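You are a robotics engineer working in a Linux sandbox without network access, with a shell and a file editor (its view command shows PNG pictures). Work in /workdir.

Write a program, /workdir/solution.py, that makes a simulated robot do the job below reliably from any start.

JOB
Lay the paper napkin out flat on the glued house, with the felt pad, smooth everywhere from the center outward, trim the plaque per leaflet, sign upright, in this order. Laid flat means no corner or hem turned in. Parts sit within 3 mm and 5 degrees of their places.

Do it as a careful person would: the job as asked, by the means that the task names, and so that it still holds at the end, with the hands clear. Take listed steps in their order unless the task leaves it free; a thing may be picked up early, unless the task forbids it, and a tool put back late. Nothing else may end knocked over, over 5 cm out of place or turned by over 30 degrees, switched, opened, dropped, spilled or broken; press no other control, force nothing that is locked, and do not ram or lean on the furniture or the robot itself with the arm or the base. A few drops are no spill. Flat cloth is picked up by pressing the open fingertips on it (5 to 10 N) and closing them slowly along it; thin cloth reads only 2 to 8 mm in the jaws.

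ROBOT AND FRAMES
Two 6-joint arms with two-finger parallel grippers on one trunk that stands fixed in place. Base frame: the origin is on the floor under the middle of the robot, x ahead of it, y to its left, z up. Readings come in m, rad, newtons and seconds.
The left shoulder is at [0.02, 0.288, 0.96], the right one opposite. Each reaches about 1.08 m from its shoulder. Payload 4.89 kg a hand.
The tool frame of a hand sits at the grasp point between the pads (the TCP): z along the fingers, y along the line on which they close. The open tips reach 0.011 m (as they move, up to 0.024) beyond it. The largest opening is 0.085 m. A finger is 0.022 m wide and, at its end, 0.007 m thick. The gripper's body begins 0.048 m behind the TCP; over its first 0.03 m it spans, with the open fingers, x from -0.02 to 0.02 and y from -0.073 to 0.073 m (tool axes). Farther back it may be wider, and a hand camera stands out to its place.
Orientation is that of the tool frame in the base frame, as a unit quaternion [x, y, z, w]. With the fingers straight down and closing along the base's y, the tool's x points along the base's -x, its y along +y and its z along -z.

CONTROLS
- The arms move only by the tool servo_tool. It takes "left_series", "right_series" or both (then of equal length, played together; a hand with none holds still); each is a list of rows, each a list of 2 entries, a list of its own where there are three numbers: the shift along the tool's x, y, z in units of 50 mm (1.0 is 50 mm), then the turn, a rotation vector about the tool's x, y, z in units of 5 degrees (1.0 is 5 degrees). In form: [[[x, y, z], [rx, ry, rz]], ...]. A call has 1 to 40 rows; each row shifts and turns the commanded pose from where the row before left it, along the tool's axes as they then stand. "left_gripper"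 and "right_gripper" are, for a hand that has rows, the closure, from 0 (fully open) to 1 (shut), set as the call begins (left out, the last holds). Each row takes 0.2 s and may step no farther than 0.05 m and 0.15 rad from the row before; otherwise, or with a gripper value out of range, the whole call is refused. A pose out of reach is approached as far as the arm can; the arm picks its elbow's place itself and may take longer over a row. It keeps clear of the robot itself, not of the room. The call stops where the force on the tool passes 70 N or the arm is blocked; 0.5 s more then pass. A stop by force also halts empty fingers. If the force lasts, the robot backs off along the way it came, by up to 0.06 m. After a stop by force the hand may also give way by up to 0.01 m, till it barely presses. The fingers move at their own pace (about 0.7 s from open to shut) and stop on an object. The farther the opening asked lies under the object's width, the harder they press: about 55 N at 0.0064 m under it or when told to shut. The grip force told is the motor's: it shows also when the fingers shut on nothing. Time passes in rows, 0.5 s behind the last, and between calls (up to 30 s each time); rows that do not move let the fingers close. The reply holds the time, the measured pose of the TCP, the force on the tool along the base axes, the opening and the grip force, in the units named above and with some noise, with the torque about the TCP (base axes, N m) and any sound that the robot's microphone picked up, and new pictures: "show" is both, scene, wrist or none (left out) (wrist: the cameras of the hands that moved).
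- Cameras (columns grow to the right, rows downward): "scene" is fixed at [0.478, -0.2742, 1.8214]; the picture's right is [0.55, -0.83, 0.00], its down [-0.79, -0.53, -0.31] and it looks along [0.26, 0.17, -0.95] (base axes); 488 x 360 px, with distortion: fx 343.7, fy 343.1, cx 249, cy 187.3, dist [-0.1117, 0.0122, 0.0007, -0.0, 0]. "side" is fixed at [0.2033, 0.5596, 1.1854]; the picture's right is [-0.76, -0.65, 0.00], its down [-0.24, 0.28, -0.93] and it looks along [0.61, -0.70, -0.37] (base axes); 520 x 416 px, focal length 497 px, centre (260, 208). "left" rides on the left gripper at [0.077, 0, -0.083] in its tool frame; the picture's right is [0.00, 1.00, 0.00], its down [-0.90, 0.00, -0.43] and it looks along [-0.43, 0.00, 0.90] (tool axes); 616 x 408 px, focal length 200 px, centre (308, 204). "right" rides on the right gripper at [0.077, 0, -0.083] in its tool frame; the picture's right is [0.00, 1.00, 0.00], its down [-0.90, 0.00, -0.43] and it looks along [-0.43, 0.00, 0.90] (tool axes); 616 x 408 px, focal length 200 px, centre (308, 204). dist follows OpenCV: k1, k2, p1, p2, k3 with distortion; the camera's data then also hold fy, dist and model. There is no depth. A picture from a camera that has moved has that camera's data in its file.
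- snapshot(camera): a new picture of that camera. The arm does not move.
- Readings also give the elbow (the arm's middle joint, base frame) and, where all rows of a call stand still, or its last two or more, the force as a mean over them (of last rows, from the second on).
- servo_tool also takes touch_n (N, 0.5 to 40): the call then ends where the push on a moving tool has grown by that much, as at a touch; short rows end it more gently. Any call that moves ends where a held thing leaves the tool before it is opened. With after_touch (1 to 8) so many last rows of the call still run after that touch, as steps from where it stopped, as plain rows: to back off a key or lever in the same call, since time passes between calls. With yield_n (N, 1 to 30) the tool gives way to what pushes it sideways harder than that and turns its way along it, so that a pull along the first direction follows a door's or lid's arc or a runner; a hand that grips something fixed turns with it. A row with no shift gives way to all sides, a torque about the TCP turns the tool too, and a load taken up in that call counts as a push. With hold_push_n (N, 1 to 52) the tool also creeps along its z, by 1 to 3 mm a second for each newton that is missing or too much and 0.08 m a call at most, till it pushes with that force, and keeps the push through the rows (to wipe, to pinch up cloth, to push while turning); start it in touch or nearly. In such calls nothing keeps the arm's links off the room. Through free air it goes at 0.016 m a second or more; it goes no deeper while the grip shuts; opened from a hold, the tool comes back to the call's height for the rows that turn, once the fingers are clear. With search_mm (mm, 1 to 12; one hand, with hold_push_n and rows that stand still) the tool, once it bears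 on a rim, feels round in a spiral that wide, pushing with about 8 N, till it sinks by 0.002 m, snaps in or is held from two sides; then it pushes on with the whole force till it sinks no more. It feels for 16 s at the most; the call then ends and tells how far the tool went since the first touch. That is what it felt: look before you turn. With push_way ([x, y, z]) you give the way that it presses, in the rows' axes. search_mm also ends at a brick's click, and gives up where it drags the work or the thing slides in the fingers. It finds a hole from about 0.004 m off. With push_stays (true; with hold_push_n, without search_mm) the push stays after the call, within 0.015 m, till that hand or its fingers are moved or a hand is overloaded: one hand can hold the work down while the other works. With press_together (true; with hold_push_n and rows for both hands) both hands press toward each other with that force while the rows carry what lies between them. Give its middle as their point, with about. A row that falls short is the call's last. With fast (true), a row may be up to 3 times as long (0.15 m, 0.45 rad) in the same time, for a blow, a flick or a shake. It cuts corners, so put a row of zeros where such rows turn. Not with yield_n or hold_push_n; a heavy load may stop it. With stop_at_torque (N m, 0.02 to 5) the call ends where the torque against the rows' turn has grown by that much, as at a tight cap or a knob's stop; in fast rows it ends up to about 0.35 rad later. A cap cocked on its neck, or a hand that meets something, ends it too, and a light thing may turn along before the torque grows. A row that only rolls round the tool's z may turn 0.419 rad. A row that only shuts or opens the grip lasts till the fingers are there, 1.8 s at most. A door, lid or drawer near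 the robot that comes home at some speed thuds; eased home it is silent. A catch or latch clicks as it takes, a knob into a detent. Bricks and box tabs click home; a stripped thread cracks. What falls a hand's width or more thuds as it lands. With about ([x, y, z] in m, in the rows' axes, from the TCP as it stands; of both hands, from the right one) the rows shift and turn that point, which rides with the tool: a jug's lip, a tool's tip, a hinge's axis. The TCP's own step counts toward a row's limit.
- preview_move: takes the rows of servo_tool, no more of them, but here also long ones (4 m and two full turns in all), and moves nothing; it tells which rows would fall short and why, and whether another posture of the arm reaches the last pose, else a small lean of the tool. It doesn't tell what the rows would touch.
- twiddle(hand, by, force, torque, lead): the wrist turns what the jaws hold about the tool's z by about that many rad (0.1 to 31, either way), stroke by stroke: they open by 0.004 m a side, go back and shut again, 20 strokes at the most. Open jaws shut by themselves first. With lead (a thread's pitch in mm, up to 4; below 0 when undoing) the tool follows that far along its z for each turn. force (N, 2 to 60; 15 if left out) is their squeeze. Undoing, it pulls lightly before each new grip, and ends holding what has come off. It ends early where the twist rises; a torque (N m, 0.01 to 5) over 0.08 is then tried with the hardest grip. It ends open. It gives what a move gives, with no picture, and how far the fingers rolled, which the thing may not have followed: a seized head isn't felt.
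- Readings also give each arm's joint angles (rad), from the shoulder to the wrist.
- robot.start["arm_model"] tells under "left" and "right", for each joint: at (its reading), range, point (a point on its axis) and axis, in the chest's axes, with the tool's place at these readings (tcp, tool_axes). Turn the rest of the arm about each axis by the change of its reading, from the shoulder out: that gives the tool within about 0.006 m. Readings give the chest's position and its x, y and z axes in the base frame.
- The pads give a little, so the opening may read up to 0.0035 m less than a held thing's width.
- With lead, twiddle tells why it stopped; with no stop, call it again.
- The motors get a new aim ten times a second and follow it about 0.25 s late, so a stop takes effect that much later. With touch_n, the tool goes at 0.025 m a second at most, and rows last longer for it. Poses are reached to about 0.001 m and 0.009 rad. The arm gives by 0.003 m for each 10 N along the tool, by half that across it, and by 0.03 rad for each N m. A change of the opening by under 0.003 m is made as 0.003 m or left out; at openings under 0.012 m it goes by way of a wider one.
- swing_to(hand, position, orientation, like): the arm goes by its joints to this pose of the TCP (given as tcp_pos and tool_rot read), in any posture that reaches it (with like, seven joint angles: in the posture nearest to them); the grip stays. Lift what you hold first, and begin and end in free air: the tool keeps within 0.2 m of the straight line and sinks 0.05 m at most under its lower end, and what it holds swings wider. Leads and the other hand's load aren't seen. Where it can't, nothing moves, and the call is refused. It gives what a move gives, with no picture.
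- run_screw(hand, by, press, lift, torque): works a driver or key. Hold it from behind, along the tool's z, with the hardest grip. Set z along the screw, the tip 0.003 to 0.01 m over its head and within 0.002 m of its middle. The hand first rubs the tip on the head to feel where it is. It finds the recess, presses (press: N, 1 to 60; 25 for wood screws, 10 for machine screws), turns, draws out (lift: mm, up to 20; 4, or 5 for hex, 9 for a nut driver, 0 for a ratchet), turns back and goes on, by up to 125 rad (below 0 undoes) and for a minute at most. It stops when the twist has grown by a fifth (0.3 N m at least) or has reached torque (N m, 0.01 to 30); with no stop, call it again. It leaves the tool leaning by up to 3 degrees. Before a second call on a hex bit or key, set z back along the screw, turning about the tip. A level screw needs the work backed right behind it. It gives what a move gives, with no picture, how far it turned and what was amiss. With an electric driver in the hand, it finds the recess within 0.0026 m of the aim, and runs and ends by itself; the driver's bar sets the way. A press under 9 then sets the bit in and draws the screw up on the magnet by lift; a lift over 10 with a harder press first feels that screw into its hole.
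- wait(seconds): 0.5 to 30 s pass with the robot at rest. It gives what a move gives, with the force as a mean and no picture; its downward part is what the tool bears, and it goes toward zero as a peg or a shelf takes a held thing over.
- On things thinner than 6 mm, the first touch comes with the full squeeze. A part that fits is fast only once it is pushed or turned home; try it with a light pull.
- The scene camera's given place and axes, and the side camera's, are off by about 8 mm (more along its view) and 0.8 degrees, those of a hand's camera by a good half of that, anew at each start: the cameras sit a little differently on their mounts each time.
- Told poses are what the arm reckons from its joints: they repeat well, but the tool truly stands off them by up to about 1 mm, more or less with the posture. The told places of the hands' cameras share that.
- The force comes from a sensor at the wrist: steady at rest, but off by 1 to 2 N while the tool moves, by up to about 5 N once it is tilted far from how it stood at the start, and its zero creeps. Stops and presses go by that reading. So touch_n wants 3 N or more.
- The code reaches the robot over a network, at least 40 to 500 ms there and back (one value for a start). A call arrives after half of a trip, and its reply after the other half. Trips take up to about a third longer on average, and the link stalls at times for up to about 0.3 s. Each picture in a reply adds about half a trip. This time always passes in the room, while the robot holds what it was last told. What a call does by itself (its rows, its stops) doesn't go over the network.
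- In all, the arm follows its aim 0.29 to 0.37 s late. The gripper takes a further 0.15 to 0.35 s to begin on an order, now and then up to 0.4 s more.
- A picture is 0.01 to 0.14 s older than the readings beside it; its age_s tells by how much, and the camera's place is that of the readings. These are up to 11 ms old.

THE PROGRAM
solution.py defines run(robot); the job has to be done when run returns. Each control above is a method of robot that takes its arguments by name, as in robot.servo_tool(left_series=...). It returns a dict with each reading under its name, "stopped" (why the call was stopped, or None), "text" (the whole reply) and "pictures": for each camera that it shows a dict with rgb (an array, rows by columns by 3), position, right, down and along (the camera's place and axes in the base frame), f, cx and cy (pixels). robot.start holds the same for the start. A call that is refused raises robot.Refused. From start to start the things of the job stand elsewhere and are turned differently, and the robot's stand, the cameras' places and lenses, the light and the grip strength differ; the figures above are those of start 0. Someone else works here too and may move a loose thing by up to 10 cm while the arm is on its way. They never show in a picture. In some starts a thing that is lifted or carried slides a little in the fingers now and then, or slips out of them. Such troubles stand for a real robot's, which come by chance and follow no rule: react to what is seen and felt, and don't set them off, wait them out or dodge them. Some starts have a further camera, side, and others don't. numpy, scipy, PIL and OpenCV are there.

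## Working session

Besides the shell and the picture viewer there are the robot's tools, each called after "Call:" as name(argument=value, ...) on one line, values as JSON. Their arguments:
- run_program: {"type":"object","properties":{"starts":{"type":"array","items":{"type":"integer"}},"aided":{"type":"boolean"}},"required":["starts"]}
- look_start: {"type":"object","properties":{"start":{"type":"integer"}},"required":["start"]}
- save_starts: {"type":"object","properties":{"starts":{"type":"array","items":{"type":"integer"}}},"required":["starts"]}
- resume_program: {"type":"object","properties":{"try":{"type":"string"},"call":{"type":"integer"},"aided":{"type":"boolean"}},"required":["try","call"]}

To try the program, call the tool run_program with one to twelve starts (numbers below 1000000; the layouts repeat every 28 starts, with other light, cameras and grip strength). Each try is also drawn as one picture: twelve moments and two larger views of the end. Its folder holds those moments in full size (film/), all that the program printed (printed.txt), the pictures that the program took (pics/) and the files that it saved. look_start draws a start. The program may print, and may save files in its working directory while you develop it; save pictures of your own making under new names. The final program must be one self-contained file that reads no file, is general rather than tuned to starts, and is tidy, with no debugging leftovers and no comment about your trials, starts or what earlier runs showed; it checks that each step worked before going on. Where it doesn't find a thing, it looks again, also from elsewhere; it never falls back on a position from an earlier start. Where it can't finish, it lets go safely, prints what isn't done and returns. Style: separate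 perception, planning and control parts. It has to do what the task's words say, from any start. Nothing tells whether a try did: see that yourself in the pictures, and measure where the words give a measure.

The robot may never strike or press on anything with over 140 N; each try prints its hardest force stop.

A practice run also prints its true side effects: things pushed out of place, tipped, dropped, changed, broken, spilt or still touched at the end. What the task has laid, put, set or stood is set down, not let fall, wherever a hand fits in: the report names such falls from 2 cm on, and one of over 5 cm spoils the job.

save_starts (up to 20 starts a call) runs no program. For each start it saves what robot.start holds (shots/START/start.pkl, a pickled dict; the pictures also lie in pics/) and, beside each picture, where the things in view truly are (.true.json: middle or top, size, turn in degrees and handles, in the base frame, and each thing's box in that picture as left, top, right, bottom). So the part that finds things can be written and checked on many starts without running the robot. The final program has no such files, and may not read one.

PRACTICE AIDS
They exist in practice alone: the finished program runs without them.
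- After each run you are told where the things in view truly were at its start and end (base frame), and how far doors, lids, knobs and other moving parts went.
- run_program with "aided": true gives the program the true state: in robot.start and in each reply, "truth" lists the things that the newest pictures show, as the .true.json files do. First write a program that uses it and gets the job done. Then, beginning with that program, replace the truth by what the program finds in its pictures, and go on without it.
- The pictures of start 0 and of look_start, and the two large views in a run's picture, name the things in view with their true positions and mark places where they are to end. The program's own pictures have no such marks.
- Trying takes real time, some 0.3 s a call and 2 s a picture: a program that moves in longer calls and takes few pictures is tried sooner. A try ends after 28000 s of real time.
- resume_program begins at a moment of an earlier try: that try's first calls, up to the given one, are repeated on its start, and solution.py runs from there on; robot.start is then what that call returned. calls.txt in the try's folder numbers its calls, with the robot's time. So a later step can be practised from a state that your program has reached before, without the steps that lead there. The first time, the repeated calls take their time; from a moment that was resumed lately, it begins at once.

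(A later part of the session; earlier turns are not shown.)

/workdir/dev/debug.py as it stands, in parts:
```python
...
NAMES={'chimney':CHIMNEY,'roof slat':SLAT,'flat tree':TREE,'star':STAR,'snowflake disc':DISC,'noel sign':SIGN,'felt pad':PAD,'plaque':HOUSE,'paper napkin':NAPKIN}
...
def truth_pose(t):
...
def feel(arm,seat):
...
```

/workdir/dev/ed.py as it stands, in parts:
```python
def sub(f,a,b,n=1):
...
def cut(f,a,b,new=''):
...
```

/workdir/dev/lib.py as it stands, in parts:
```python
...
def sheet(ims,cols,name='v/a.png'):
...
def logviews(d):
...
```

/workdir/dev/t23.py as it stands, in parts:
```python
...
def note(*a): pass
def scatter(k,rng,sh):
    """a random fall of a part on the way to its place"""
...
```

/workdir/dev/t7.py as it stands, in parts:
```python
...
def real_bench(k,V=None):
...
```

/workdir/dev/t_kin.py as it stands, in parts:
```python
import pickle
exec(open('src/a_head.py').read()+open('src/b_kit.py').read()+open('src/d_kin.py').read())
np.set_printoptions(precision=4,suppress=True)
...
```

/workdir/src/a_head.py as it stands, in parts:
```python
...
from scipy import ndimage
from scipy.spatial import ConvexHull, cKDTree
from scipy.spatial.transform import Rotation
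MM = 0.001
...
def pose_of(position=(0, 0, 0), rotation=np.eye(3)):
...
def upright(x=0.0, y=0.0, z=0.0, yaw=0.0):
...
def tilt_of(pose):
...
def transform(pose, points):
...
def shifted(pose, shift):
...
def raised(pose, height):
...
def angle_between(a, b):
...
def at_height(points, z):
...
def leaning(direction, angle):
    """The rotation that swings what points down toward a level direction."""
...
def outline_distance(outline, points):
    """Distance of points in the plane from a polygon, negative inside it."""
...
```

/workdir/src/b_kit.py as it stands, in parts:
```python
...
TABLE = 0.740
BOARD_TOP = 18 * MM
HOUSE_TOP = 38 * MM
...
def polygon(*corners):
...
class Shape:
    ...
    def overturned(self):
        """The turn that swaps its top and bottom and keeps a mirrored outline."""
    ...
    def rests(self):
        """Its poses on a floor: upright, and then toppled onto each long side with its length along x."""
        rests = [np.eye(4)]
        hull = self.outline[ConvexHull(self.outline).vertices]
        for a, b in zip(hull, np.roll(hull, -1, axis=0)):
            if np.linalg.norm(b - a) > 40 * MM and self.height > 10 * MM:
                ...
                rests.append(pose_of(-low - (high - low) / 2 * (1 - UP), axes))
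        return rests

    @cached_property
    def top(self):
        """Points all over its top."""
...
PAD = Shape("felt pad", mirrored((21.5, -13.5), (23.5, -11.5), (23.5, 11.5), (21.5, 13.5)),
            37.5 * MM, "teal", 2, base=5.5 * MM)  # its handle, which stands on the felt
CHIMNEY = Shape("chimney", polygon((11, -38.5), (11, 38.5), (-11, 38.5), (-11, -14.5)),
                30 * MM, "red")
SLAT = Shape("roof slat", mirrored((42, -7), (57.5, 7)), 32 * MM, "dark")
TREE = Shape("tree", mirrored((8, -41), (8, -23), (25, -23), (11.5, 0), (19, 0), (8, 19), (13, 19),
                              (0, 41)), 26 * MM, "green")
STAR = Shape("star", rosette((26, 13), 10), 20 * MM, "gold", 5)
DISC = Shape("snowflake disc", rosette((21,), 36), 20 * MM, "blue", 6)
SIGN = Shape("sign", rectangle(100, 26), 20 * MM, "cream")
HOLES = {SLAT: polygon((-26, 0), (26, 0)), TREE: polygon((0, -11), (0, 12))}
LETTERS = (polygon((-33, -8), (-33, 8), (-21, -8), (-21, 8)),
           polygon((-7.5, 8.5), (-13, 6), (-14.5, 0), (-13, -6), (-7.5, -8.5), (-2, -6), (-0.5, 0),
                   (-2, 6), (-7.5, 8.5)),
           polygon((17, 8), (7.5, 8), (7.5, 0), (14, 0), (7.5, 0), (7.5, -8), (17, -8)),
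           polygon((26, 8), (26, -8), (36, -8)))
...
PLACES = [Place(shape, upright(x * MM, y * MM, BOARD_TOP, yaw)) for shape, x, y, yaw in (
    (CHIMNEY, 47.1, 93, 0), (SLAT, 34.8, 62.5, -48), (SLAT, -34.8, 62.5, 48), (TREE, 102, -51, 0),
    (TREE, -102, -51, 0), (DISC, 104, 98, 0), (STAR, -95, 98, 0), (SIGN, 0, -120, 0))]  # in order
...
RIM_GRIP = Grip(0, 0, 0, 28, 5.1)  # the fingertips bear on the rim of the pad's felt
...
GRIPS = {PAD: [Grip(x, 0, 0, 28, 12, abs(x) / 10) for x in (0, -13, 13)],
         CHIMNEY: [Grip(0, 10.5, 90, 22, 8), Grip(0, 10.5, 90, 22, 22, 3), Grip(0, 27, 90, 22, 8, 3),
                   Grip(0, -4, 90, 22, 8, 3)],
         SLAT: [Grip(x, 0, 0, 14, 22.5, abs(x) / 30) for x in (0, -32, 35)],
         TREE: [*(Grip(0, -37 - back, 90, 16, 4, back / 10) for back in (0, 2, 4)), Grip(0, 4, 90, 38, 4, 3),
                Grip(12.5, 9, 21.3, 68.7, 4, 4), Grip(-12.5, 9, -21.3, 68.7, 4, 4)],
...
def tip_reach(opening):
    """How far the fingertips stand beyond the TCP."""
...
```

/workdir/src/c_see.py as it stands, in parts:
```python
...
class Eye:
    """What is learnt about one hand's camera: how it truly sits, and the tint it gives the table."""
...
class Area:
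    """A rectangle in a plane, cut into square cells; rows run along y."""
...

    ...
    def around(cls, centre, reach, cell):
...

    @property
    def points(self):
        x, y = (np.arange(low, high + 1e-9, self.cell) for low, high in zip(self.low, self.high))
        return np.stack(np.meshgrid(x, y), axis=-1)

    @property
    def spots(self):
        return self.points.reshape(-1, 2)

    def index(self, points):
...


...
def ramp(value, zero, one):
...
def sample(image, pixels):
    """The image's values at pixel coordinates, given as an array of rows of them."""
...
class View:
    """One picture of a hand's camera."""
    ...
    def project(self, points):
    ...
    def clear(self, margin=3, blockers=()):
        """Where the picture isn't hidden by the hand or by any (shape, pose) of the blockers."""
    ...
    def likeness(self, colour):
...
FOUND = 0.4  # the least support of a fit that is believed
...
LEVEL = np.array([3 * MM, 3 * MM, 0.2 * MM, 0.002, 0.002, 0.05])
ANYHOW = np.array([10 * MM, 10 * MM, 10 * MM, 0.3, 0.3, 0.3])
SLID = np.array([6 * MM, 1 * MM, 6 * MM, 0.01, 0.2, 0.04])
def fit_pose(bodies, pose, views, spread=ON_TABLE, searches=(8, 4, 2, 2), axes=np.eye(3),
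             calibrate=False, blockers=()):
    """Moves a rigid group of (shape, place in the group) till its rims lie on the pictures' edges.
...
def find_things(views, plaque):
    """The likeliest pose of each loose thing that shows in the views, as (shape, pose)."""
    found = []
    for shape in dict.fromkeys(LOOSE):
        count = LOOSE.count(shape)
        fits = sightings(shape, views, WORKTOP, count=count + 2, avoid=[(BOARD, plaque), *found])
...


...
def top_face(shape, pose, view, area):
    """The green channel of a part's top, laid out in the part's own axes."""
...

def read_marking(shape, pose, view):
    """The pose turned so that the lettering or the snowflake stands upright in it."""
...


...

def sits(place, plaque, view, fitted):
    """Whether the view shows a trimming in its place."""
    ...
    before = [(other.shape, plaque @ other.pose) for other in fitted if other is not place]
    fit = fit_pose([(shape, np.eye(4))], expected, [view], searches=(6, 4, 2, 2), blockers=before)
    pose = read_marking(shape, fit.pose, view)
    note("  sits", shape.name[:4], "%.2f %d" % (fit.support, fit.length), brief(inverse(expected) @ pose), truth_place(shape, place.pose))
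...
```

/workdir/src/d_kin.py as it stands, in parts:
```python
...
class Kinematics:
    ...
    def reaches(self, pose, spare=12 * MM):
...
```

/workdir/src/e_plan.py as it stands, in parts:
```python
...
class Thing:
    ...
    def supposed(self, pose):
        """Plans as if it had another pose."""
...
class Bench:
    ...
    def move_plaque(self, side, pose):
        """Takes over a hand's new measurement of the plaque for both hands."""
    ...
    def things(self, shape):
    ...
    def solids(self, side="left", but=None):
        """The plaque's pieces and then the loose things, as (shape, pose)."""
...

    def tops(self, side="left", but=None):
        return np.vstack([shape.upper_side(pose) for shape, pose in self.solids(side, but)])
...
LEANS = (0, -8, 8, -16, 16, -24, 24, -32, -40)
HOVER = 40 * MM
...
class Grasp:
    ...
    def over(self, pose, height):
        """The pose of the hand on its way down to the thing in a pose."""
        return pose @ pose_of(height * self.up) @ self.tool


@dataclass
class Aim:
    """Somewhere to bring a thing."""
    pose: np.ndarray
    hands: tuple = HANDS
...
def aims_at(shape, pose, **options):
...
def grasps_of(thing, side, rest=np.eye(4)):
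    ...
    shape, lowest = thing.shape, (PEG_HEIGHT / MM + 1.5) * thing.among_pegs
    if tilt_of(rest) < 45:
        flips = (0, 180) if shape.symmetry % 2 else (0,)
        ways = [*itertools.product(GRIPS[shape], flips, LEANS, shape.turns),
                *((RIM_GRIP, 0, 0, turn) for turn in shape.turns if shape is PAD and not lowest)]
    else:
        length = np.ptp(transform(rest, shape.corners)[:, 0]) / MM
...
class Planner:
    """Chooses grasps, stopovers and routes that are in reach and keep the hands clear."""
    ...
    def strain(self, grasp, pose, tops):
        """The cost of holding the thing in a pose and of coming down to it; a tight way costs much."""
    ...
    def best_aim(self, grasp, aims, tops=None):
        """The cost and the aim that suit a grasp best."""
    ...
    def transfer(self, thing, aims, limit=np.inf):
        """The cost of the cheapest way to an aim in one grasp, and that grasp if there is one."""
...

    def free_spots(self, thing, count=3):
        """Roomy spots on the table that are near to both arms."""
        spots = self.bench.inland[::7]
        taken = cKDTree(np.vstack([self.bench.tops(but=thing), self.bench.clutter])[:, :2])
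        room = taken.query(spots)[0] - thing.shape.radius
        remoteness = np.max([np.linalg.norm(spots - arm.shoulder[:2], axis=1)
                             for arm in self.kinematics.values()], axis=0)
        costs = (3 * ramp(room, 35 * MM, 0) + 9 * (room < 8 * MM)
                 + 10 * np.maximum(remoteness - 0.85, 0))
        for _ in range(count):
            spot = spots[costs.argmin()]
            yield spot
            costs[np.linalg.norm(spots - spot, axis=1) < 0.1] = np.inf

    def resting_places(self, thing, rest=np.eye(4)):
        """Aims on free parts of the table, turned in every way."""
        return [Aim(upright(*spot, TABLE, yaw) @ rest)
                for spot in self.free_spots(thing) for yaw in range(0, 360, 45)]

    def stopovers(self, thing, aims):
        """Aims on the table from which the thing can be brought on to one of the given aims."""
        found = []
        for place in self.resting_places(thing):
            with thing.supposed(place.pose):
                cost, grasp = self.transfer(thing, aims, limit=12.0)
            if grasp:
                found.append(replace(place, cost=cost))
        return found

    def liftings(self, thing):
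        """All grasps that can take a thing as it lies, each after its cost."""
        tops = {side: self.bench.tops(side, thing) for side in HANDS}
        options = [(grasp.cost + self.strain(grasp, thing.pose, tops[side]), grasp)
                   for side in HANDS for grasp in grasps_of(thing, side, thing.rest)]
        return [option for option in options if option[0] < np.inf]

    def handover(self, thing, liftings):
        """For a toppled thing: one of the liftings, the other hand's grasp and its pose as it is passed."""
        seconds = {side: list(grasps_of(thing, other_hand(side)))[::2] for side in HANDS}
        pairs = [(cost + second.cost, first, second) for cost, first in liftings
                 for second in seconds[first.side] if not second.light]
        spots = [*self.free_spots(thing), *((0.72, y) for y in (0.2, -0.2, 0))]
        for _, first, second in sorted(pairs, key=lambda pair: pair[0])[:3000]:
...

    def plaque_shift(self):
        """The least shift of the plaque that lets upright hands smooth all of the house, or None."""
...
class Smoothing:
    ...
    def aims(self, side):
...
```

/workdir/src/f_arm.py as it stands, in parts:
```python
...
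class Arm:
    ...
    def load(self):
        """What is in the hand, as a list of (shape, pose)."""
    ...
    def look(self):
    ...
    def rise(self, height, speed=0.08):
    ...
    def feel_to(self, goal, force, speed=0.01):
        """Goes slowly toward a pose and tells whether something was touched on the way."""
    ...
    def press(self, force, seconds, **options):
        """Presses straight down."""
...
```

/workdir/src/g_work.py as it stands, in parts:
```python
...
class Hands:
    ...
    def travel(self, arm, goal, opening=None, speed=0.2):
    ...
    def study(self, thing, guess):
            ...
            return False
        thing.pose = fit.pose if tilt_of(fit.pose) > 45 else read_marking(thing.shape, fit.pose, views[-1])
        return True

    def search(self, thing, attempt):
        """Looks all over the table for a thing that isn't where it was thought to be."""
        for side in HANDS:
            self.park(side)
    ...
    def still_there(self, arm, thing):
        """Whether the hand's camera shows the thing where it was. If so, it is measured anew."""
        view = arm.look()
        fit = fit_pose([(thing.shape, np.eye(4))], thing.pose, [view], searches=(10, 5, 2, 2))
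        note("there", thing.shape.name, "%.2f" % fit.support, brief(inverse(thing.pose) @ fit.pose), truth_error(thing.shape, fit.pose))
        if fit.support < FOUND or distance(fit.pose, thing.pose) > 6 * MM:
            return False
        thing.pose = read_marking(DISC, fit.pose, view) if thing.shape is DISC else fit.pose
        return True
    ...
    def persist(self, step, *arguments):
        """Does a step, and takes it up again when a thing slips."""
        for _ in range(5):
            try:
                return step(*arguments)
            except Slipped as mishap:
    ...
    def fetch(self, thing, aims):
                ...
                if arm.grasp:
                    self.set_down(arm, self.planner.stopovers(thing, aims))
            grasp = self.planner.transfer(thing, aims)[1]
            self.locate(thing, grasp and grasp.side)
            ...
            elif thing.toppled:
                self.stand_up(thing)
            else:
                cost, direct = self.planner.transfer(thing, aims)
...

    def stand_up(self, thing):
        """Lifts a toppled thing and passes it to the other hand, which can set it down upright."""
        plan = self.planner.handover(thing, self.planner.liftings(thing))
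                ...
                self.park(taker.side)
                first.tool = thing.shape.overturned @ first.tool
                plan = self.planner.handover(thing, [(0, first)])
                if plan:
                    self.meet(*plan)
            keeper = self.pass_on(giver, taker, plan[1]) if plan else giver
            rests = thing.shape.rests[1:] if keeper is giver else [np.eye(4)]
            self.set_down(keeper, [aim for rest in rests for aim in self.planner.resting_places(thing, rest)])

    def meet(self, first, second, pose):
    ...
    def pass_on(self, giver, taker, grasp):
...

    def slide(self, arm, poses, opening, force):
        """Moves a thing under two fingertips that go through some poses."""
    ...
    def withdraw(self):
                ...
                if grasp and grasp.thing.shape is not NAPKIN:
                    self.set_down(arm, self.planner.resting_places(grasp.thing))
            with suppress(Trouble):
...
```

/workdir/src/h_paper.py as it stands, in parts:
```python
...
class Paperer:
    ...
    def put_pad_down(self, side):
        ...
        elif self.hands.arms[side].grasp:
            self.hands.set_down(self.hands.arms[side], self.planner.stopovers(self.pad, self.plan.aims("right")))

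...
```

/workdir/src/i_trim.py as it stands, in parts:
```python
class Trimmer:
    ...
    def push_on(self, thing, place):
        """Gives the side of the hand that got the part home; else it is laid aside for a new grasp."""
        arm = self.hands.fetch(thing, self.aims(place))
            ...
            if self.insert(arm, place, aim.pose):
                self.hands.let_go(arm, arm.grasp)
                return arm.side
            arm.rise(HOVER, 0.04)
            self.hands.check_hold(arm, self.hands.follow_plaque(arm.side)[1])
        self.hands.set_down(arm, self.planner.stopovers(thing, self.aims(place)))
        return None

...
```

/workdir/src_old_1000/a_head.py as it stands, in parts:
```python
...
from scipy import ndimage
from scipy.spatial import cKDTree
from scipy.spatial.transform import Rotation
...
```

View /workdir/v/a.png

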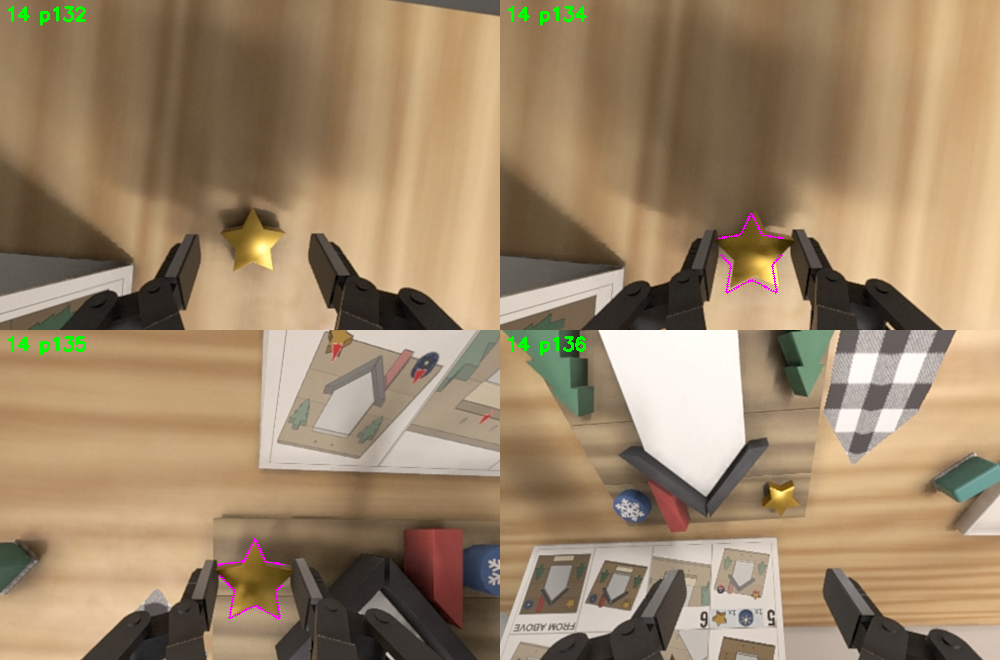

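```bash
cd /workdir; cp -r src src_old_1050; cat > /tmp/e2.py <<'E'
exec(open('/workdir/dev/ed.py').read())
# rests
sub('b_kit.py','''        """Its poses on a floor: upright, and then toppled onto each long side with its length along x."""
        rests = [np.eye(4)]
        hull = self.outline[ConvexHull(self.outline).vertices]
''','''        """Its poses on a floor: upright, toppled onto each long side with its length along x, overturned."""
        rests = [np.eye(4)]
        hull = cv2.approxPolyDP(cv2.convexHull(np.float32(self.outline / MM)), 1, True)[:, 0] * MM
''')
sub('b_kit.py','''axes))
        return rests
''','''axes))
        return [*rests, self.overturned]
''')
sub('a_head.py','from scipy.spatial import ConvexHull, cKDTree','from scipy.spatial import cKDTree')
sub('b_kit.py','''HOLES = {SLAT: polygon((-26, 0), (26, 0)), TREE: polygon((0, -11), (0, 12))}''','''HOLES = {SLAT: polygon((-26, 0), (26, 0)), TREE: polygon((0, -11), (0, 12)), STAR: polygon((0, 0))}''')
sub('c_see.py','''    found = []
    for rest, (level, floor) in itertools.product(shape.rests, enumerate((0, BOARD_TOP, HOUSE_TOP))):''','''    found = []
    rests = shape.rests if shape is CHIMNEY else shape.rests[:-1]  # the others keep their outline when overturned
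    for rest, (level, floor) in itertools.product(rests, enumerate((0, BOARD_TOP, HOUSE_TOP))):''')
cut('c_see.py','def read_marking(','def sits(','''def snowflake_arms(pose, view):
    """How plainly six light arms show on the disc, and how they are turned, as a complex number."""
    area = Area.around(np.zeros(2), 17 * MM, 0.5 * MM)
    spots = area.points @ [1, 1j]
    ring = (abs(spots) > 12 * MM) & (abs(spots) < 16.5 * MM)
    light = top_face(DISC, pose, view, area)[ring]
    return ((light / light.mean() - 1) * np.exp(6j * np.angle(spots[ring] / 1j))).mean()


def read_marking(shape, pose, view):
    """The pose turned so that the lettering or the snowflake stands upright in it."""
    if shape is SIGN:
        area = Area((-40 * MM, -10 * MM), (40 * MM, 10 * MM), 0.5 * MM)
        letters = np.zeros(area.points.shape[:2], np.float32)
        cv2.polylines(letters, [np.int32(area.index(stroke)) for stroke in LETTERS], False, 1, 3)
        letters = cv2.GaussianBlur(letters, (0, 0), 2)
        face = top_face(shape, pose, view, area)
        ink = cv2.GaussianBlur(face, (0, 0), 10) - face
        return pose @ upright(yaw=180 * ((ink * letters).sum() < (ink[::-1, ::-1] * letters).sum()))
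    if shape is DISC:
        return pose @ upright(yaw=np.degrees(np.angle(snowflake_arms(pose, view))) / 6)
    return pose


def is_upside_down(shape, pose, view, holder=np.eye(4)):
    """Whether the view shows a thing's bottom where its top was thought to be. A hand may be holding it.

    Peg holes and the pad's felt are on the bottom; the snowflake and the sign's letters are on top.
    """
    def seen(image, points):
        return sample(image, view.project(transform(pose, points)[None]))[0]
    if shape in HOLES:
        holes = at_height(HOLES[shape], shape.height)
        hole = max(holes, key=lambda hole: np.linalg.norm(transform(pose, hole) - holder[:3, 3]))
        spots = hole + at_height(Area.around(np.zeros(2), 4 * MM, 0.5 * MM).spots, 0)
        step, tint = 6 * MM * np.eye(3)[int(shape is not SLAT)], cv2.GaussianBlur(view.tint, (0, 0), 1)
        before, middle, after = (seen(tint, spots + k * step) for k in (-1, 0, 1))
        contrast = ((middle - before) * (middle - after)).sum(1).max()
        note("underside %.3f" % max(contrast, 0) ** 0.5)
        return contrast > 0.25 ** 2
    face = shape.top[outline_distance(shape.outline, shape.top[:, :2]) < -3 * MM]
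    if shape is PAD:
        return seen(view.likeness(shape.colour), face).mean() < 0.15
    if shape is DISC:
        return abs(snowflake_arms(pose, view)) < 0.03
    return shape is SIGN and seen(view.likeness("red"), face).mean() < 0.02


''')
sub('c_see.py','''    fit = fit_pose([(shape, np.eye(4))], expected, [view], searches=(6, 4, 2, 2), blockers=before)
    pose''','''    fit_from = partial(fit_pose, [(shape, np.eye(4))], expected, [view], blockers=before)
    seated, free = fit_from(spread=SEATED, searches=(3, 2, 2)), fit_from(searches=(6, 4, 2, 2))
    fit = free if free.support > seated.support + 0.15 else seated
    pose''')
sub('c_see.py','''ANYHOW = ''','''SEATED = np.array([0.3 * MM, 0.3 * MM, 0, 0, 0, 0.005])
ANYHOW = ''')
# planning
sub('e_plan.py','''    if tilt_of(rest) < 45:
        flips = (0, 180) if shape.symmetry % 2 else (0,)
        ways = [*itertools.product(GRIPS[shape], flips, LEANS, shape.turns),
                *((RIM_GRIP, 0, 0, turn) for turn in shape.turns if shape is PAD and not lowest)]
''','''    if abs(tilt_of(rest) - 90) > 45:
        flips, frames = (0, 180) if shape.symmetry % 2 else (0,), [rest @ turn for turn in shape.turns]
        ways = list(itertools.product(GRIPS[shape], flips, LEANS, frames))
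        if shape is PAD and tilt_of(rest) < 45 and not lowest:
            ways += [(RIM_GRIP, 0, 0, frame) for frame in frames]
''')
sub('e_plan.py','''                 for second in seconds[first.side] if not second.light]''','''                 for second in seconds[first.side]
                 if not second.light and first.tool[:3, 2] @ second.tool[:3, 2] > -0.7]''')
cut('e_plan.py','    def free_spots(','    def liftings(','''    def free_spots(self, thing, count=3):
        """Roomy spots on the table that are near to both arms."""
        spots = self.bench.inland[::7]
        taken = cKDTree(np.vstack([self.bench.tops(but=thing), self.bench.clutter])[:, :2])
        room = taken.query(spots)[0] - thing.shape.radius
        remoteness = np.max([np.linalg.norm(spots - arm.shoulder[:2], axis=1)
                             for arm in self.kinematics.values()], axis=0)
        costs = (3 * ramp(room, 35 * MM, 0) + 9 * (room < 8 * MM) + np.where(room < 3 * MM, np.inf, 0)
                 + 10 * np.maximum(remoteness - 0.85, 0))
        for _ in range(count):
            if costs.min() < np.inf:
                spot = spots[costs.argmin()]
                yield spot
                costs[np.linalg.norm(spots - spot, axis=1) < 0.08] = np.inf

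    def resting_places(self, thing, count=3, rest=np.eye(4)):
        """Aims on free parts of the table, turned in every way."""
        return [Aim(upright(*spot, TABLE, yaw) @ rest)
                for spot in self.free_spots(thing, count) for yaw in range(0, 360, 45)]

    def stopovers(self, thing, aims, places=None):
        """Those places on the table from which the thing can be brought on to one of the aims."""
        found = []
        for place in self.resting_places(thing) if places is None else places:
            with thing.supposed(place.pose):
                cost, grasp = self.transfer(thing, aims, limit=12.0)
            if grasp:
                found.append(replace(place, cost=cost))
        return found

    def put_aside(self, grasp, aims):
        """Places on the table for a thing in hand: stopovers if there are any, else wherever it can lie."""
        thing, tops = grasp.thing, self.bench.tops(grasp.side, grasp.thing)
        for count, rest in itertools.product((3, 12), thing.shape.rests[:1]):
            places = [place for place in self.resting_places(thing, count, rest)
                      if self.strain(grasp, place.pose, tops) < 8]
            places = self.stopovers(thing, aims, places)
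            if places:
                return places
        return [replace(place, cost=tilt_of(rest) / 10 + angle_between(rest @ grasp.tool, rest @ pose_of(rotation=-np.eye(3))) * 0)
                for rest in thing.shape.rests for place in self.resting_places(thing, 12, rest)]

''')
cut('e_plan.py','    def put_aside(','    def liftings(','''    def places_aside(self, grasp, aims):
        """Places on the table for a thing in hand: stopovers if there are any, else wherever it can lie."""
        thing, tops = grasp.thing, self.bench.tops(grasp.side, grasp.thing)
        rest = max(thing.shape.rests, key=lambda rest: rest[2, :3] @ grasp.up)
        for count in (3, 12):
            places = [place for place in self.resting_places(thing, count, rest)
                      if self.strain(grasp, place.pose, tops) < 8]
            stopovers = self.stopovers(thing, aims, places) if tilt_of(rest) < 45 else places
            if stopovers:
                return stopovers
        return self.resting_places(thing, 12, rest)

''')
sub('e_plan.py','''                cost, grasp = self.transfer(thing, aims, limit=12.0)''','''                cost, grasp = self.transfer(thing, aims, limit=12.0)''')
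sub('e_plan.py','''    def plaque_shift(self):''','''    def pressing(self, side, place, hand):
        """The pose of a hand, turned about as it is, whose shut fingertips stand on a part between its pegs."""
        pose, pointing = self.bench.plaque[side] @ place.pose, hand[:3, 2]
        spot = transform(pose, (0, 15 * MM * (place.shape is CHIMNEY), place.shape.height))
        for lean in range(0, 30, 2):
            axes = leaning(spot - self.kinematics[side].shoulder, lean) @ hand[:3, :3]
            tip = np.array([-11 * MM * np.clip(20 * axes[2, 0], -1, 1), 0, tip_reach(0)])
            tool = pose_of(spot - axes @ tip, axes)
            if self.kinematics[side].reaches(raised(tool, 15 * MM), 4 * MM):
                break
        return tool

    def plaque_shift(self):''')
sub('e_plan.py','''        pose, pointing = self.bench.plaque[side] @ place.pose, hand[:3, 2]
        spot = transform(pose, (0, 15 * MM * (place.shape is CHIMNEY), place.shape.height))''','''        pose = self.bench.plaque[side] @ place.pose
        spot = transform(pose, (0, 15 * MM * (place.shape is CHIMNEY), place.shape.height))''')
# work
sub('g_work.py','''        thing.pose = fit.pose if tilt_of(fit.pose) > 45 else read_marking(thing.shape, fit.pose, views[-1])
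        return True''','''        thing.pose = fit.pose
        if tilt_of(fit.pose) < 45 and is_upside_down(thing.shape, fit.pose, views[-1]):
            thing.pose = fit.pose @ thing.shape.overturned
        elif tilt_of(fit.pose) < 45:
            thing.pose = read_marking(thing.shape, fit.pose, views[-1])
        return True''')
sub('g_work.py','''        view = arm.look()
        fit = fit_pose([(thing.shape, np.eye(4))], thing.pose, [view], searches=(10, 5, 2, 2))
''','''        view = arm.look()
        fit_from = partial(fit_pose, [(thing.shape, np.eye(4))], thing.pose, [view], searches=(10, 5, 2, 2))
        fit = fit_from()
        if fit.support < FOUND:
            fit = fit_from(blockers=self.bench.above(thing))
''')
sub('e_plan.py','''    def tops(self, side="left", but=None):''','''    def above(self, thing):
        """The solids that reach higher than a thing's bottom, and so may hide some of it."""
        return [(shape, pose) for shape, pose in self.solids(but=thing)
                if transform(pose, shape.corners)[:, 2].max() > thing.bottom + 5 * MM]

    def tops(self, side="left", but=None):''')
sub('e_plan.py','''    @property
    def among_pegs(self):
        return abs(transform(self.pose, self.shape.corners)[:, 2].min() - TABLE - BOARD_TOP) < 10 * MM
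''','''    @property
    def bottom(self):
        return transform(self.pose, self.shape.corners)[:, 2].min()

    @property
    def among_pegs(self):
        return abs(self.bottom - TABLE - BOARD_TOP) < 10 * MM
''')
sub('g_work.py','''        for _ in range(5):
            try:
                return step(*arguments)''','''        for _ in range(8):
            try:
                return step(*arguments)''')
sub('g_work.py','''                    self.set_down(arm, self.planner.stopovers(thing, aims))
            grasp''','''                    self.put_aside(arm, aims)
            grasp''')
sub('g_work.py','''                self.stand_up(thing)
''','''                self.stand_up(thing, aims)
''')
sub('g_work.py','''    def stand_up(self, thing):
        """Lifts a toppled thing and passes it to the other hand, which can set it down upright."""''','''    def stand_up(self, thing, aims):
        """Lifts a toppled thing and passes it to the other hand, which sets it down upright."""''')
sub('g_work.py','''                first.tool = thing.shape.overturned @ first.tool
''','''                first.turn_over()
''')
sub('e_plan.py','''        return pose @ pose_of(height * self.up) @ self.tool
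''','''        return pose @ pose_of(height * self.up) @ self.tool

    def turn_over(self):
        """Takes note that the thing's top and bottom were mistaken for each other."""
        turn = self.thing.shape.overturned
        self.tool, self.up = turn @ self.tool, turn[:3, :3] @ self.up
''')
sub('g_work.py','''            keeper = self.pass_on(giver, taker, plan[1]) if plan else giver
            rests = thing.shape.rests[1:] if keeper is giver else [np.eye(4)]
            self.set_down(keeper, [aim for rest in rests for aim in self.planner.resting_places(thing, rest)])
''','''            self.put_aside(self.pass_on(giver, taker, plan[1]) if plan else giver, aims)
''')
sub('g_work.py','''    def slide(self, arm, poses''','''    def put_aside(self, arm, aims=()):
        """Sets the thing in hand on the table, where it can be taken again for one of the aims."""
        self.set_down(arm, self.planner.places_aside(arm.grasp, aims))

    def slide(self, arm, poses''')
sub('g_work.py','''                    self.set_down(arm, self.planner.resting_places(grasp.thing))''','''                    self.put_aside(arm)''')
sub('h_paper.py','''self.hands.set_down(self.hands.arms[side], self.planner.stopovers(self.pad, self.plan.aims("right")))''','''self.hands.put_aside(self.hands.arms[side], self.plan.aims("right"))''')
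sub('i_trim.py','''        self.hands.set_down(arm, self.planner.stopovers(thing, self.aims(place)))
''','''        self.hands.put_aside(arm, self.aims(place))
''')
sub('i_trim.py','''                self.hands.let_go(arm, arm.grasp)
                return arm.side
''','''                thing.pose, thing.upset = self.bench.plaque[arm.side] @ place.pose, True
                self.hands.let_go(arm, arm.grasp)
                return arm.side if self.press_home(arm, place) else None
''')
sub('i_trim.py','''        """Gives the side of the hand that got the part home; else it is laid aside for a new grasp."""''','''        """Gives the side of the hand that got the part home, or None if it has to be taken anew."""''')
open('/workdir/src/i_trim.py','a').write('''
    def press_home(self, arm, place):
        """Presses on a part with the shut fingers; tells whether its top is then as low as it should be."""
        pose = self.planner.pressing(arm.side, place, arm.pose)
        self.hands.travel(arm, raised(pose, 13 * MM), 0.0, 0.1)
        if arm.feel_to(raised(pose, -4 * MM), 4, 0.012):
            arm.press(10, 1.0)
        excess = arm.pose[2, 3] - pose[2, 3]
        note("home", feel(arm, pose))
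        arm.rise(HOVER)
        return abs(excess) < 2.5 * MM


''')
E
python3 /tmp/e2.py && dev/mk.sh dev/x_3.py && python3 - <<'E'
exec(open('/workdir/dev/lib.py').read())
for s in (TREE,SLAT,CHIMNEY,SIGN,PAD,STAR,DISC): print(s.name,[(round(tilt_of(r)),np.round(r[2,:3],2).tolist()) for r in s.rests])
E
cat dev/t7.py | head -30; cat dev/t23.py
```

```text
built
tree [(0, [0.0, 0.0, 1.0]), (90, [-0.96, -0.27, 0.0]), (90, [0.96, -0.27, 0.0]), (180, [-0.0, 0.0, -1.0])]
roof slat [(0, [0.0, 0.0, 1.0]), (90, [0.0, -1.0, 0.0]), (90, [0.0, 1.0, 0.0]), (180, [-0.0, 0.0, -1.0])]
chimney [(0, [0.0, 0.0, 1.0]), (90, [-1.0, 0.0, 0.0]), (90, [1.0, 0.0, -0.0]), (180, [-0.0, 0.0, -1.0])]
sign [(0, [0.0, 0.0, 1.0]), (90, [0.0, 1.0, 0.0]), (90, [0.0, -1.0, 0.0]), (180, [-0.0, 0.0, -1.0])]
felt pad [(0, [0.0, 0.0, 1.0]), (90, [0.0, -1.0, 0.0]), (90, [0.0, 1.0, 0.0]), (180, [-0.0, 0.0, -1.0])]
star [(0, [0.0, 0.0, 1.0]), (180, [-0.0, 0.0, -1.0])]
snowflake disc [(0, [0.0, 0.0, 1.0]), (180, [-0.0, 0.0, -1.0])]
exec(open('dev/lib.py').read())
sys.path.insert(0,'tools'); from truth import things
S=load(RUNS[0])['start']; K={h:Kinematics(S['arm_model'][h],np.array(S['chest position'])) for h in HANDS}
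def bench_of(k):
    T=things(k); P=truth_pose(T['plaque'])
    loose=[Thing(NAMES[t['name']],truth_pose(t)) for t in T.values() if t['name'] in NAMES and t['name'] not in('plaque','paper napkin')]
    g=Area((0.61,-0.47),(1.1,0.5),0.005).points.reshape(-1,2)
    return Bench({h:P for h in HANDS},loose,np.array([[0.68,0.41,0.81]]),g),T
def real_bench(k,V=None):
    import os
    B,T=bench_of(k); f='/workdir/exp/clutter%d.pkl'%k
    if not os.path.exists(f):
        run=[d for d in sorted(glob.glob('/workdir/runs/0[78]*_start*')) if int(d.split('start')[1])%28==k and os.path.exists(d+'/log.pkl') and len(pickle.load(open(d+'/log.pkl','rb')))>16]
        if not run: return B,T
        V=logviews(run[-1].split('/')[-1]); P=B.plaque['left']
        known=[(BOARD,P),(HOUSE,P),(NAPKIN,truth_pose(T['paper napkin']))]+[(t.shape,t.pose) for t in B.loose]
        pickle.dump(survey_clutter(V[:6],known,P),open(f,'wb'))
    B.clutter,B.inland=pickle.load(open(f,'rb')); return B,T
if __name__=='__main__':
  for k in range(28):
    B,T=bench_of(k); pl=Planner(B,K); out=[]; t=time.time()
    for sh,place in PLACES:
        aims=aims_at(sh,B.plaque['left']@place)
        c,g,p=min((pl.transfer(th,aims) for th in B.loose if th.shape is sh),key=lambda o:o[0])
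        s=''
        if c>3.5:
            th=[th for th in B.loose if th.shape is sh][0]
            c2,g2,p2=pl.transfer(th,pl.stopovers(th,aims)); s='(via %.1f)'%c2
            g=g or g2
        out.append('%s%s%+d %.1f%s'%(sh.name[:2],g.side[0].upper(),round(np.degrees(np.arcsin(-g.tool[2,0]))),c,s) if g else 'NONE '+sh.name)
exec(open('dev/t7.py').read().split("if __name__")[0])
def note(*a): pass
def scatter(k,rng,sh):
    """a random fall of a part on the way to its place"""
    B,T=real_bench(k); pl=Planner(B,K)
    for _ in range(3):
        s=pl.plaque_shift()
        if s is None: break
        B.move_plaque('left',shifted(B.plaque['left'],s))
    idx=rng.choice([i for i,p in enumerate(PLACES) if p.shape is sh])
    for p in PLACES[:idx]: B.loose.remove(B.things(p.shape)[0]); B.fitted.append(p)
    th=B.things(sh)[0]; goal=B.plaque['left']@PLACES[idx].pose; old=th.pose
    for _ in range(200):
        u=rng.uniform(0,1)**1.5; xy=old[:2,3]+u*(goal-old)[:2,3]+rng.normal(0,.015,2)
        rest=sh.rests[rng.integers(1,len(sh.rests))] if sh in (SLAT,CHIMNEY) and rng.random()<.8 else np.eye(4)
        z=B.floor_at([*xy,0]); th.pose=upright(*xy,z,rng.uniform(-180,180))@rest
        pts=B.tops(but=th); pts=pts[pts[:,2]>z+.002]; c=sh.corners
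        if gaps(np.array([[c.min(0)-[0,0,0],c.max(0)]]),th.pose,np.vstack([at_height(pts[:,:2],z+.005)])).min()>0: break
    th.upset=True
    return B,pl,th,PLACES[idx],z
if __name__=='__main__':
    rng=np.random.default_rng(1); t=time.time()
    for sh in (SLAT,CHIMNEY):
        out=[]
        for k in range(28):
            B,pl,th,place,z=scatter(k,rng,sh)
            if th.toppled:
                n=sum(pl.strain(g,th.pose,B.tops(side,th))<np.inf for side in HANDS for g in grasps_of(th,side,th.rest))
                try: assert pl.handover(th,pl.liftings(th)); r='ok'
                except AssertionError: r='NO(%d x%.2f)'%(n,th.pose[0,3])
            else: r='up' if pl.transfer(th,pl.resting_places(th))[1] else 'NOUP'
            out.append('%d%s:%s'%(k,'tbh'[round((z-TABLE)/.019)],r))
        print(sh.name,' '.join(out),'%.0fs'%(time.time()-t))
```

```bash
cd /workdir; cat > dev/t25.py <<'E'
exec(open('dev/t23.py').read().split("if __name__")[0])
import multiprocessing as mp
def one(k):
    rng=np.random.default_rng(k); out=[]
    B,T=real_bench(k); pl=Planner(B,K)
    for _ in range(3):
        s=pl.plaque_shift()
        if s is None: break
        B.move_plaque('left',shifted(B.plaque['left'],s))
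    for p in PLACES:
        aims=aims_at(p.shape,B.plaque['left']@p.pose)
        (c,g),th=min(((pl.transfer(th,aims),th) for th in B.things(p.shape)),key=lambda o:o[0][0]); s=''
        if c>3.5:
            c2,g2=pl.transfer(th,pl.stopovers(th,aims),limit=c-2.5)
            if g2:
                a=pl.best_aim(g2,pl.stopovers(th,aims))[1]; th.pose=a.pose; c,g=pl.transfer(th,aims); s='v'
        if not g: out.append('NONE'+p.shape.name)
        else:
            a=pl.best_aim(g,aims)[1]; h=raised(a.pose@g.tool,HOVER); pr=pl.pressing(g.side,p,h)
            out.append('%s%s%s%+d%s/%.0f%s'%(p.shape.name[:2],s,g.side[0].upper(),round(np.degrees(np.arcsin(-g.tool[2,0]))),'' if p.shape not in(TREE,STAR) else '(%d)'%g.grip.y,c,'' if angle_between(pr,h)<1 else '^%d'%angle_between(pr,h)))
        B.loose.remove(th); B.fitted.append(p)
    return '%d '%k+' '.join(out)
def two(a):
    sh,ri=PLACES[a[0]].shape,a[1]; out=''
    for k in range(0,28,3):
        rng=np.random.default_rng(k); B,pl,th,place,z=scatter(k,rng,sh); th.pose=upright(*th.pose[:2,3],z,rng.uniform(-180,180))@sh.rests[ri]
        L=pl.liftings(th); h=pl.handover(th,L); out+='+' if h else '-' if L else 'x'
    return sh.name,ri,out
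with mp.Pool(8) as P:
    print('\n'.join(P.map(one,range(28))))
    print(P.map(two,[(0,-1),(1,-1),(3,1),(3,-1),(5,-1),(6,-1),(7,-1),(7,1)]))
E
nproc; time python3 dev/t25.py
cat > dev/t26.py <<'E'
exec(open('dev/lib.py').read())
import multiprocessing as mp
R=[]
def note(*a):
    if a and str(a[0]).startswith('underside'): R.append(float(a[0].split()[1]))
def one(d):
    out=[]
    for p,v in enumerate(logviews(d.split('/')[-1])):
        if v.held or v.eye.wood is None or p<16: continue
        for t in v.truth:
            sh=NAMES.get(t['name'])
            if sh in (SLAT,TREE,STAR,DISC,SIGN) and t.get('tilt') in (0,1,179,180):
                T=truth_pose(t); off=v.pose[:3,3]-T[:3,3]
                if np.linalg.norm(off[:2])<.05 and .15<off[2]<.25 and sample(v.clear(10),v.project(T[None,None,:3,3]))[0,0]:
                    f=fit_pose([(sh,np.eye(4))],T,[v])
                    if f.support<FOUND: continue
                    r=is_upside_down(sh,f.pose,v); val=R[-1] if sh in HOLES else abs(snowflake_arms(f.pose,v)) if sh is DISC else float(r)
                    out.append((sh.name,t['tilt']>90,val,d[-11:],p+1))
    return out
with mp.Pool(8) as P: A=sum(P.map(one,glob.glob('/workdir/runs/08[01]_*')),[])
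for n in set(a[0] for a in A):
    for u in (False,True):
        v=sorted((round(a[2],2),a[3],a[4]) for a in A if a[0]==n and a[1]==u)
        if v: print(n,u,len(v),v[:2],v[len(v)//2][0],v[-4:])
E
python3 dev/t26.py
```

```text
2
Still running in the background as job /tmp/bash_jobs.1000/a7eb804f4bb1 (pid 10461).Traceback (most recent call last):
  File "/workdir/dev/t25.py", line 1, in <module>
    exec(open('dev/t23.py').read().split("if __name__")[0])
    ~~~~^^^^^^^^^^^^^^^^^^^^^^^^^^^^^^^^^^^^^^^^^^^^^^^^^^^
  File "<string>", line 1
    exec(open('dev/t7.py').read().split("
                                        ^
SyntaxError: unterminated string literal (detected at line 1)

real	0m0.034s
user	0m0.028s
sys	0m0.004s
```

```bash
cd /workdir; kill -- -$(cat /tmp/bash_jobs.1000/a7eb804f4bb1/pid); sleep 1; cat /tmp/bash_jobs.1000/a7eb804f4bb1/stdout; sed -i '1s/.*/exec(open("dev\/t23.py").read().rsplit("if __name__",1)[0])/; s/mp.Pool(8)/mp.Pool(2)/' dev/t25.py; sed -i 's/with mp.Pool(8) as P: A=sum(P.map(one,\(.*\)),\[\])/A=sum(map(one,\1),[])/' dev/t26.py; (OMP_NUM_THREADS=1 timeout 500 python3 dev/t26.py > /tmp/t26.txt 2>&1 &) ; time OMP_NUM_THREADS=1 timeout 550 python3 dev/t25.py; cat /tmp/t26.txt
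```

```text
2
0 chR+0/0 roR+0/1 roR+0/0 trR+0(-37)/0 trR+0(-37)/0 snR+0/0 stR-16(3)/1 siR+0/1
1 chR+8/1 roR+0/1 roR-24/2 trR+0(-37)/0 trR+0(-37)/0 snR-24/2 stL-8(3)/0 siR+0/1
2 chvL+0/0 roL-8/2 roR+0/0 trR-16(9)/5^2 trR-16(-41)/2 snL-8/0 stR+0(3)/0 siR+0/1
3 chR+0/0 roR+0/1 roR-8/1 trR+0(-37)/0 trR+0(-37)/0 snL-16/1 stR-16(3)/1 siR+0/1
4 chR-8/1 roR+0/1 roR-16/1 trR+0(-37)/0 trR+0(-37)/0 snR-16/1 stR-24(3)/2 siR+0/1
5 chR+0/0 roR+0/1 roL+0/0 trR+0(-37)/0 trR+0(-37)/0 snL-16/1 stR-16(3)/1 siL+0/1
6 chR+8/1 roR+0/1 roR-16/1 trR+0(-37)/0 trR+0(-37)/0 snL-16/1 stR+24(3)/3 siR+0/1
7 chR+0/0 roR+0/1 roR+0/0 trR+0(-37)/0 trR+0(-37)/0 snL-8/0 stR+0(3)/0 siR+0/1
8 chR+8/1 roR+0/1 rovL+0/0 trR+0(-37)/0 trR+0(-37)/0 snL-16/1^2 stL-8(3)/0 siL+0/1
9 chR+0/0 roR+0/1 roR+0/0 trR+0(-37)/0 trvL-16(9)/5 snL+0/0 stR-8(3)/0 siL+0/1
10 chR+8/2 roR+0/1 roR+0/0 trvL+0(-37)/0 trR+0(-37)/1 snL+0/0 stR+0(3)/0 siR-32/4
11 chR+0/0 roR+0/1 roR+0/0 trR+0(-37)/0 trR+0(-37)/0 snR-8/0 stR-16(3)/1 siR+0/1
12 chR+8/1 roR+0/1 roR-16/1 trR+0(-37)/0 trR+0(-37)/0 snL-24/2 stL+0(3)/0 siR+0/1
13 chR-8/1 roR+0/1 roL+0/0 trR+0(-37)/0 trR+0(-37)/0 snR+0/0 stR-16(3)/1 siR+0/1
14 chR+8/1 roR+0/1 roR-16/1 trR+0(-37)/0 trR-16(-41)/2^2 snvR+0/0 stR-24(3)/2 siR+0/1
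15 chR+8/1 roR+0/1 roR-16/1 trR+0(-37)/0 trR+0(-37)/0 snR-16/2 stR-24(3)/2 siR+0/1
16 chR-8/1 roL+0/1 roR-16/1 trR+0(-37)/0 trR+0(-37)/0 snR-16/1 stL-16(3)/1 siL+0/1
17 chR+0/0 roR+0/1 roR+0/0 trR+0(-37)/0 trR+0(-37)/0 snR-16/1 stR-8(3)/0 siR+0/1
18 chR+0/0 roR+0/1 roR-8/1 trR+0(-37)/0 trR+0(-37)/0 snL-16/1 stR-16(3)/1 siL+0/1
19 chR+8/1^1 roR+0/1 roR-24/2 trR+0(-37)/0 trR+0(-37)/0 snR-24/2 stL+0(3)/0 siR+0/1
20 chR+8/1^1 roR+0/1 roR-24/3^1 trR+0(-37)/0 trR+0(-37)/0 snR-24/2 stR-24(3)/2^1 siR+0/1
21 chR+0/0 roL+0/2 roL+0/0 trvL+0(-37)/0 trR+0(-37)/0 snL+0/0 stR+0(3)/0 siR-24/3
22 chR+0/0 roR+0/1 roR+8/1 trR+0(-37)/0 trR+0(-37)/0 snL-16/1 stR-16(3)/1 siR+0/1
23 chR+8/1 roR+0/1 roR-8/1 trR+0(-37)/0 trR+0(-37)/0 snL-24/2 stR+16(3)/2^1 siR+0/1
24 chR+0/0 roR+0/1 roL+0/0 trR+0(-37)/0 trR+0(-37)/0 snL-24/2 stR-16(3)/1 siR+0/1
25 chR+8/1 roR+0/1 roL+8/1 trR+0(-37)/0 trR+0(-37)/0 snR-8/1 stR-24(3)/2 siR+0/1
26 chR+8/1 roR+0/1 roL+8/1 trR+0(-37)/0 trR+0(-37)/0 snR+16/2 stR-24(3)/2 siR+0/1
27 chR+8/1 roR+0/1 roR+16/2 trR+0(-37)/0 trR+0(-37)/0 snL-24/2 stL+0(3)/0 siR+0/1
[('chimney', -1, '++++++++++'), ('roof slat', -1, '++++++++++'), ('tree', 1, '++++++++++'), ('tree', -1, '++++++++++'), ('snowflake disc', -1, '++++++++++'), ('star', -1, '++++++++++'), ('sign', -1, '++++++++++'), ('sign', 1, '++++++++++')]
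star False 10 [(0.0, '/080_start4', 35), (0.0, '081_start11', 70)] 0.0 [(0.16, '081_start14', 131), (0.18, '081_start18', 77), (0.41, '/080_start8', 108), (0.45, '081_start14', 132)]
roof slat False 55 [(0.0, '081_start14', 55), (0.0, '081_start14', 105)] 0.04 [(0.07, '/080_start8', 35), (0.08, '/081_start2', 73), (0.14, '081_start19', 45), (0.55, '081_start17', 40)]
roof slat True 24 [(0.5, '081_start20', 79), (0.69, '/081_start0', 70)] 0.95 [(1.2, '081_start23', 92), (1.48, '/081_start2', 66), (1.61, '081_start17', 85), (1.62, '/081_start2', 67)]
sign False 36 [(0.0, '/080_start4', 88), (0.0, '/081_start0', 86)] 1.0 [(1.0, '081_start20', 18), (1.0, '081_start23', 132), (1.0, '081_start23', 159), (1.0, '081_start23', 164)]
tree False 100 [(0.0, '/080_start8', 122), (0.0, '/080_start8', 129)] 0.01 [(0.13, '081_start24', 24), (0.16, '/080_start8', 83), (0.2, '081_start24', 21), (0.34, '081_start17', 28)]
snowflake disc False 6 [(np.float64(0.21), '081_start14', 125), (np.float64(0.23), '080_start21', 23)] 0.23 [(np.float64(0.23), '081_start18', 68), (np.float64(0.23), '081_start18', 69), (np.float64(0.24), '081_start14', 124), (np.float64(0.24), '081_start23', 146)]
real	2m30.449s
user	4m12.217s
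sys	0m3.300s
```

```bash
cd /workdir; cat > dev/crop.py <<'E'
exec(open('/workdir/dev/lib.py').read())
ims=[]; cache={}
for a in sys.argv[1:]:
    run,p,name=a.split(':'); V=cache.setdefault(run,None) or logviews(run); cache[run]=V; v=V[int(p)-1]
    T=[t for t in v.truth if name in t['name'] and t['name'] in NAMES]; t=min(T,key=lambda t:np.linalg.norm(np.array(t['centre'][:2])-v.pose[:2,3]))
    u=v.project(np.array(t['centre'])).astype(int); im=np.pad(v.rgb,((70,70),(70,70),(0,0)))[u[1]:u[1]+140,u[0]:u[0]+140,::-1]
    im=cv2.resize(im,None,fx=1.8,fy=1.8,interpolation=cv2.INTER_CUBIC).clip(0,255).astype(np.uint8); cv2.putText(im,'%s p%s t%s'%(run[9:],p,t['tilt']),(3,14),0,.5,(0,255,0),1); ims.append(im)
sheet(ims,4)
E
python3 dev/crop.py 081_start17:28:tree 081_start17:40:slat 081_start20:79:slat 081_start2:66:slat 081_start20:18:sign 081_start23:132:sign 080_start4:88:sign 081_start14:132:star
```

```text
bash: 10537 Killed                     python3 dev/crop.py 081_start17:28:tree 081_start17:40:slat 081_start20:79:slat 081_start2:66:slat 081_start20:18:sign 081_start23:132:sign 080_start4:88:sign 081_start14:132:star
```

View /workdir/v/a.png

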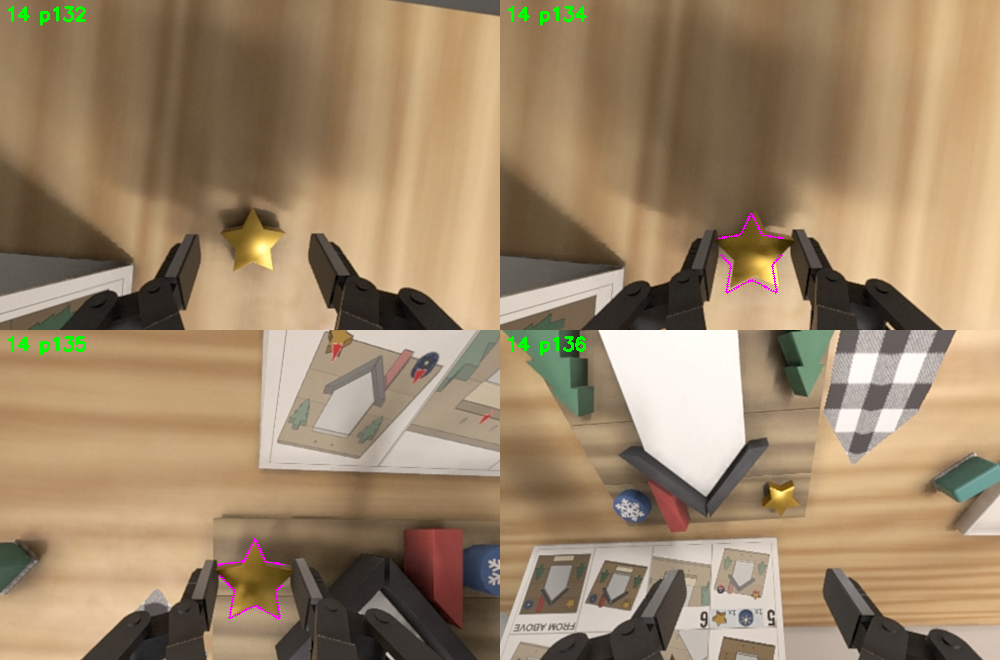

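```bash
cd /workdir; cat >> dev/lib.py <<'E'
class logviews:
    def __init__(s,d): s.L=pickle.load(open(glob.glob('/workdir/runs/'+d)[0]+'/log.pkl','rb'))
    def __len__(s): return len(s.L)
    def __getitem__(s,i):
        if isinstance(i,slice): return [s[k] for k in range(*i.indices(len(s.L)))]
        e=s.L[i]; v=View.__new__(View); t=e['told']
        View.__init__(v,dict(rgb=cv2.imdecode(e['rgb'],1),position=t[:3,3],right=t[:3,0],down=t[:3,1],along=t[:3,2],f=e['f'],cx=e['c'][0],cy=e['c'][1]),Eye(**e['eye']),e['opening'])
        v.side=e['side']; v.truth=e['truth']; v.held=e['held']; return v
E
python3 dev/crop.py 081_start17:28:tree 081_start17:40:slat 081_start20:79:slat 081_start2:66:slat 081_start20:18:sign 081_start23:132:sign 080_start4:88:sign 081_start14:132:star
```

```text
(no output)
```

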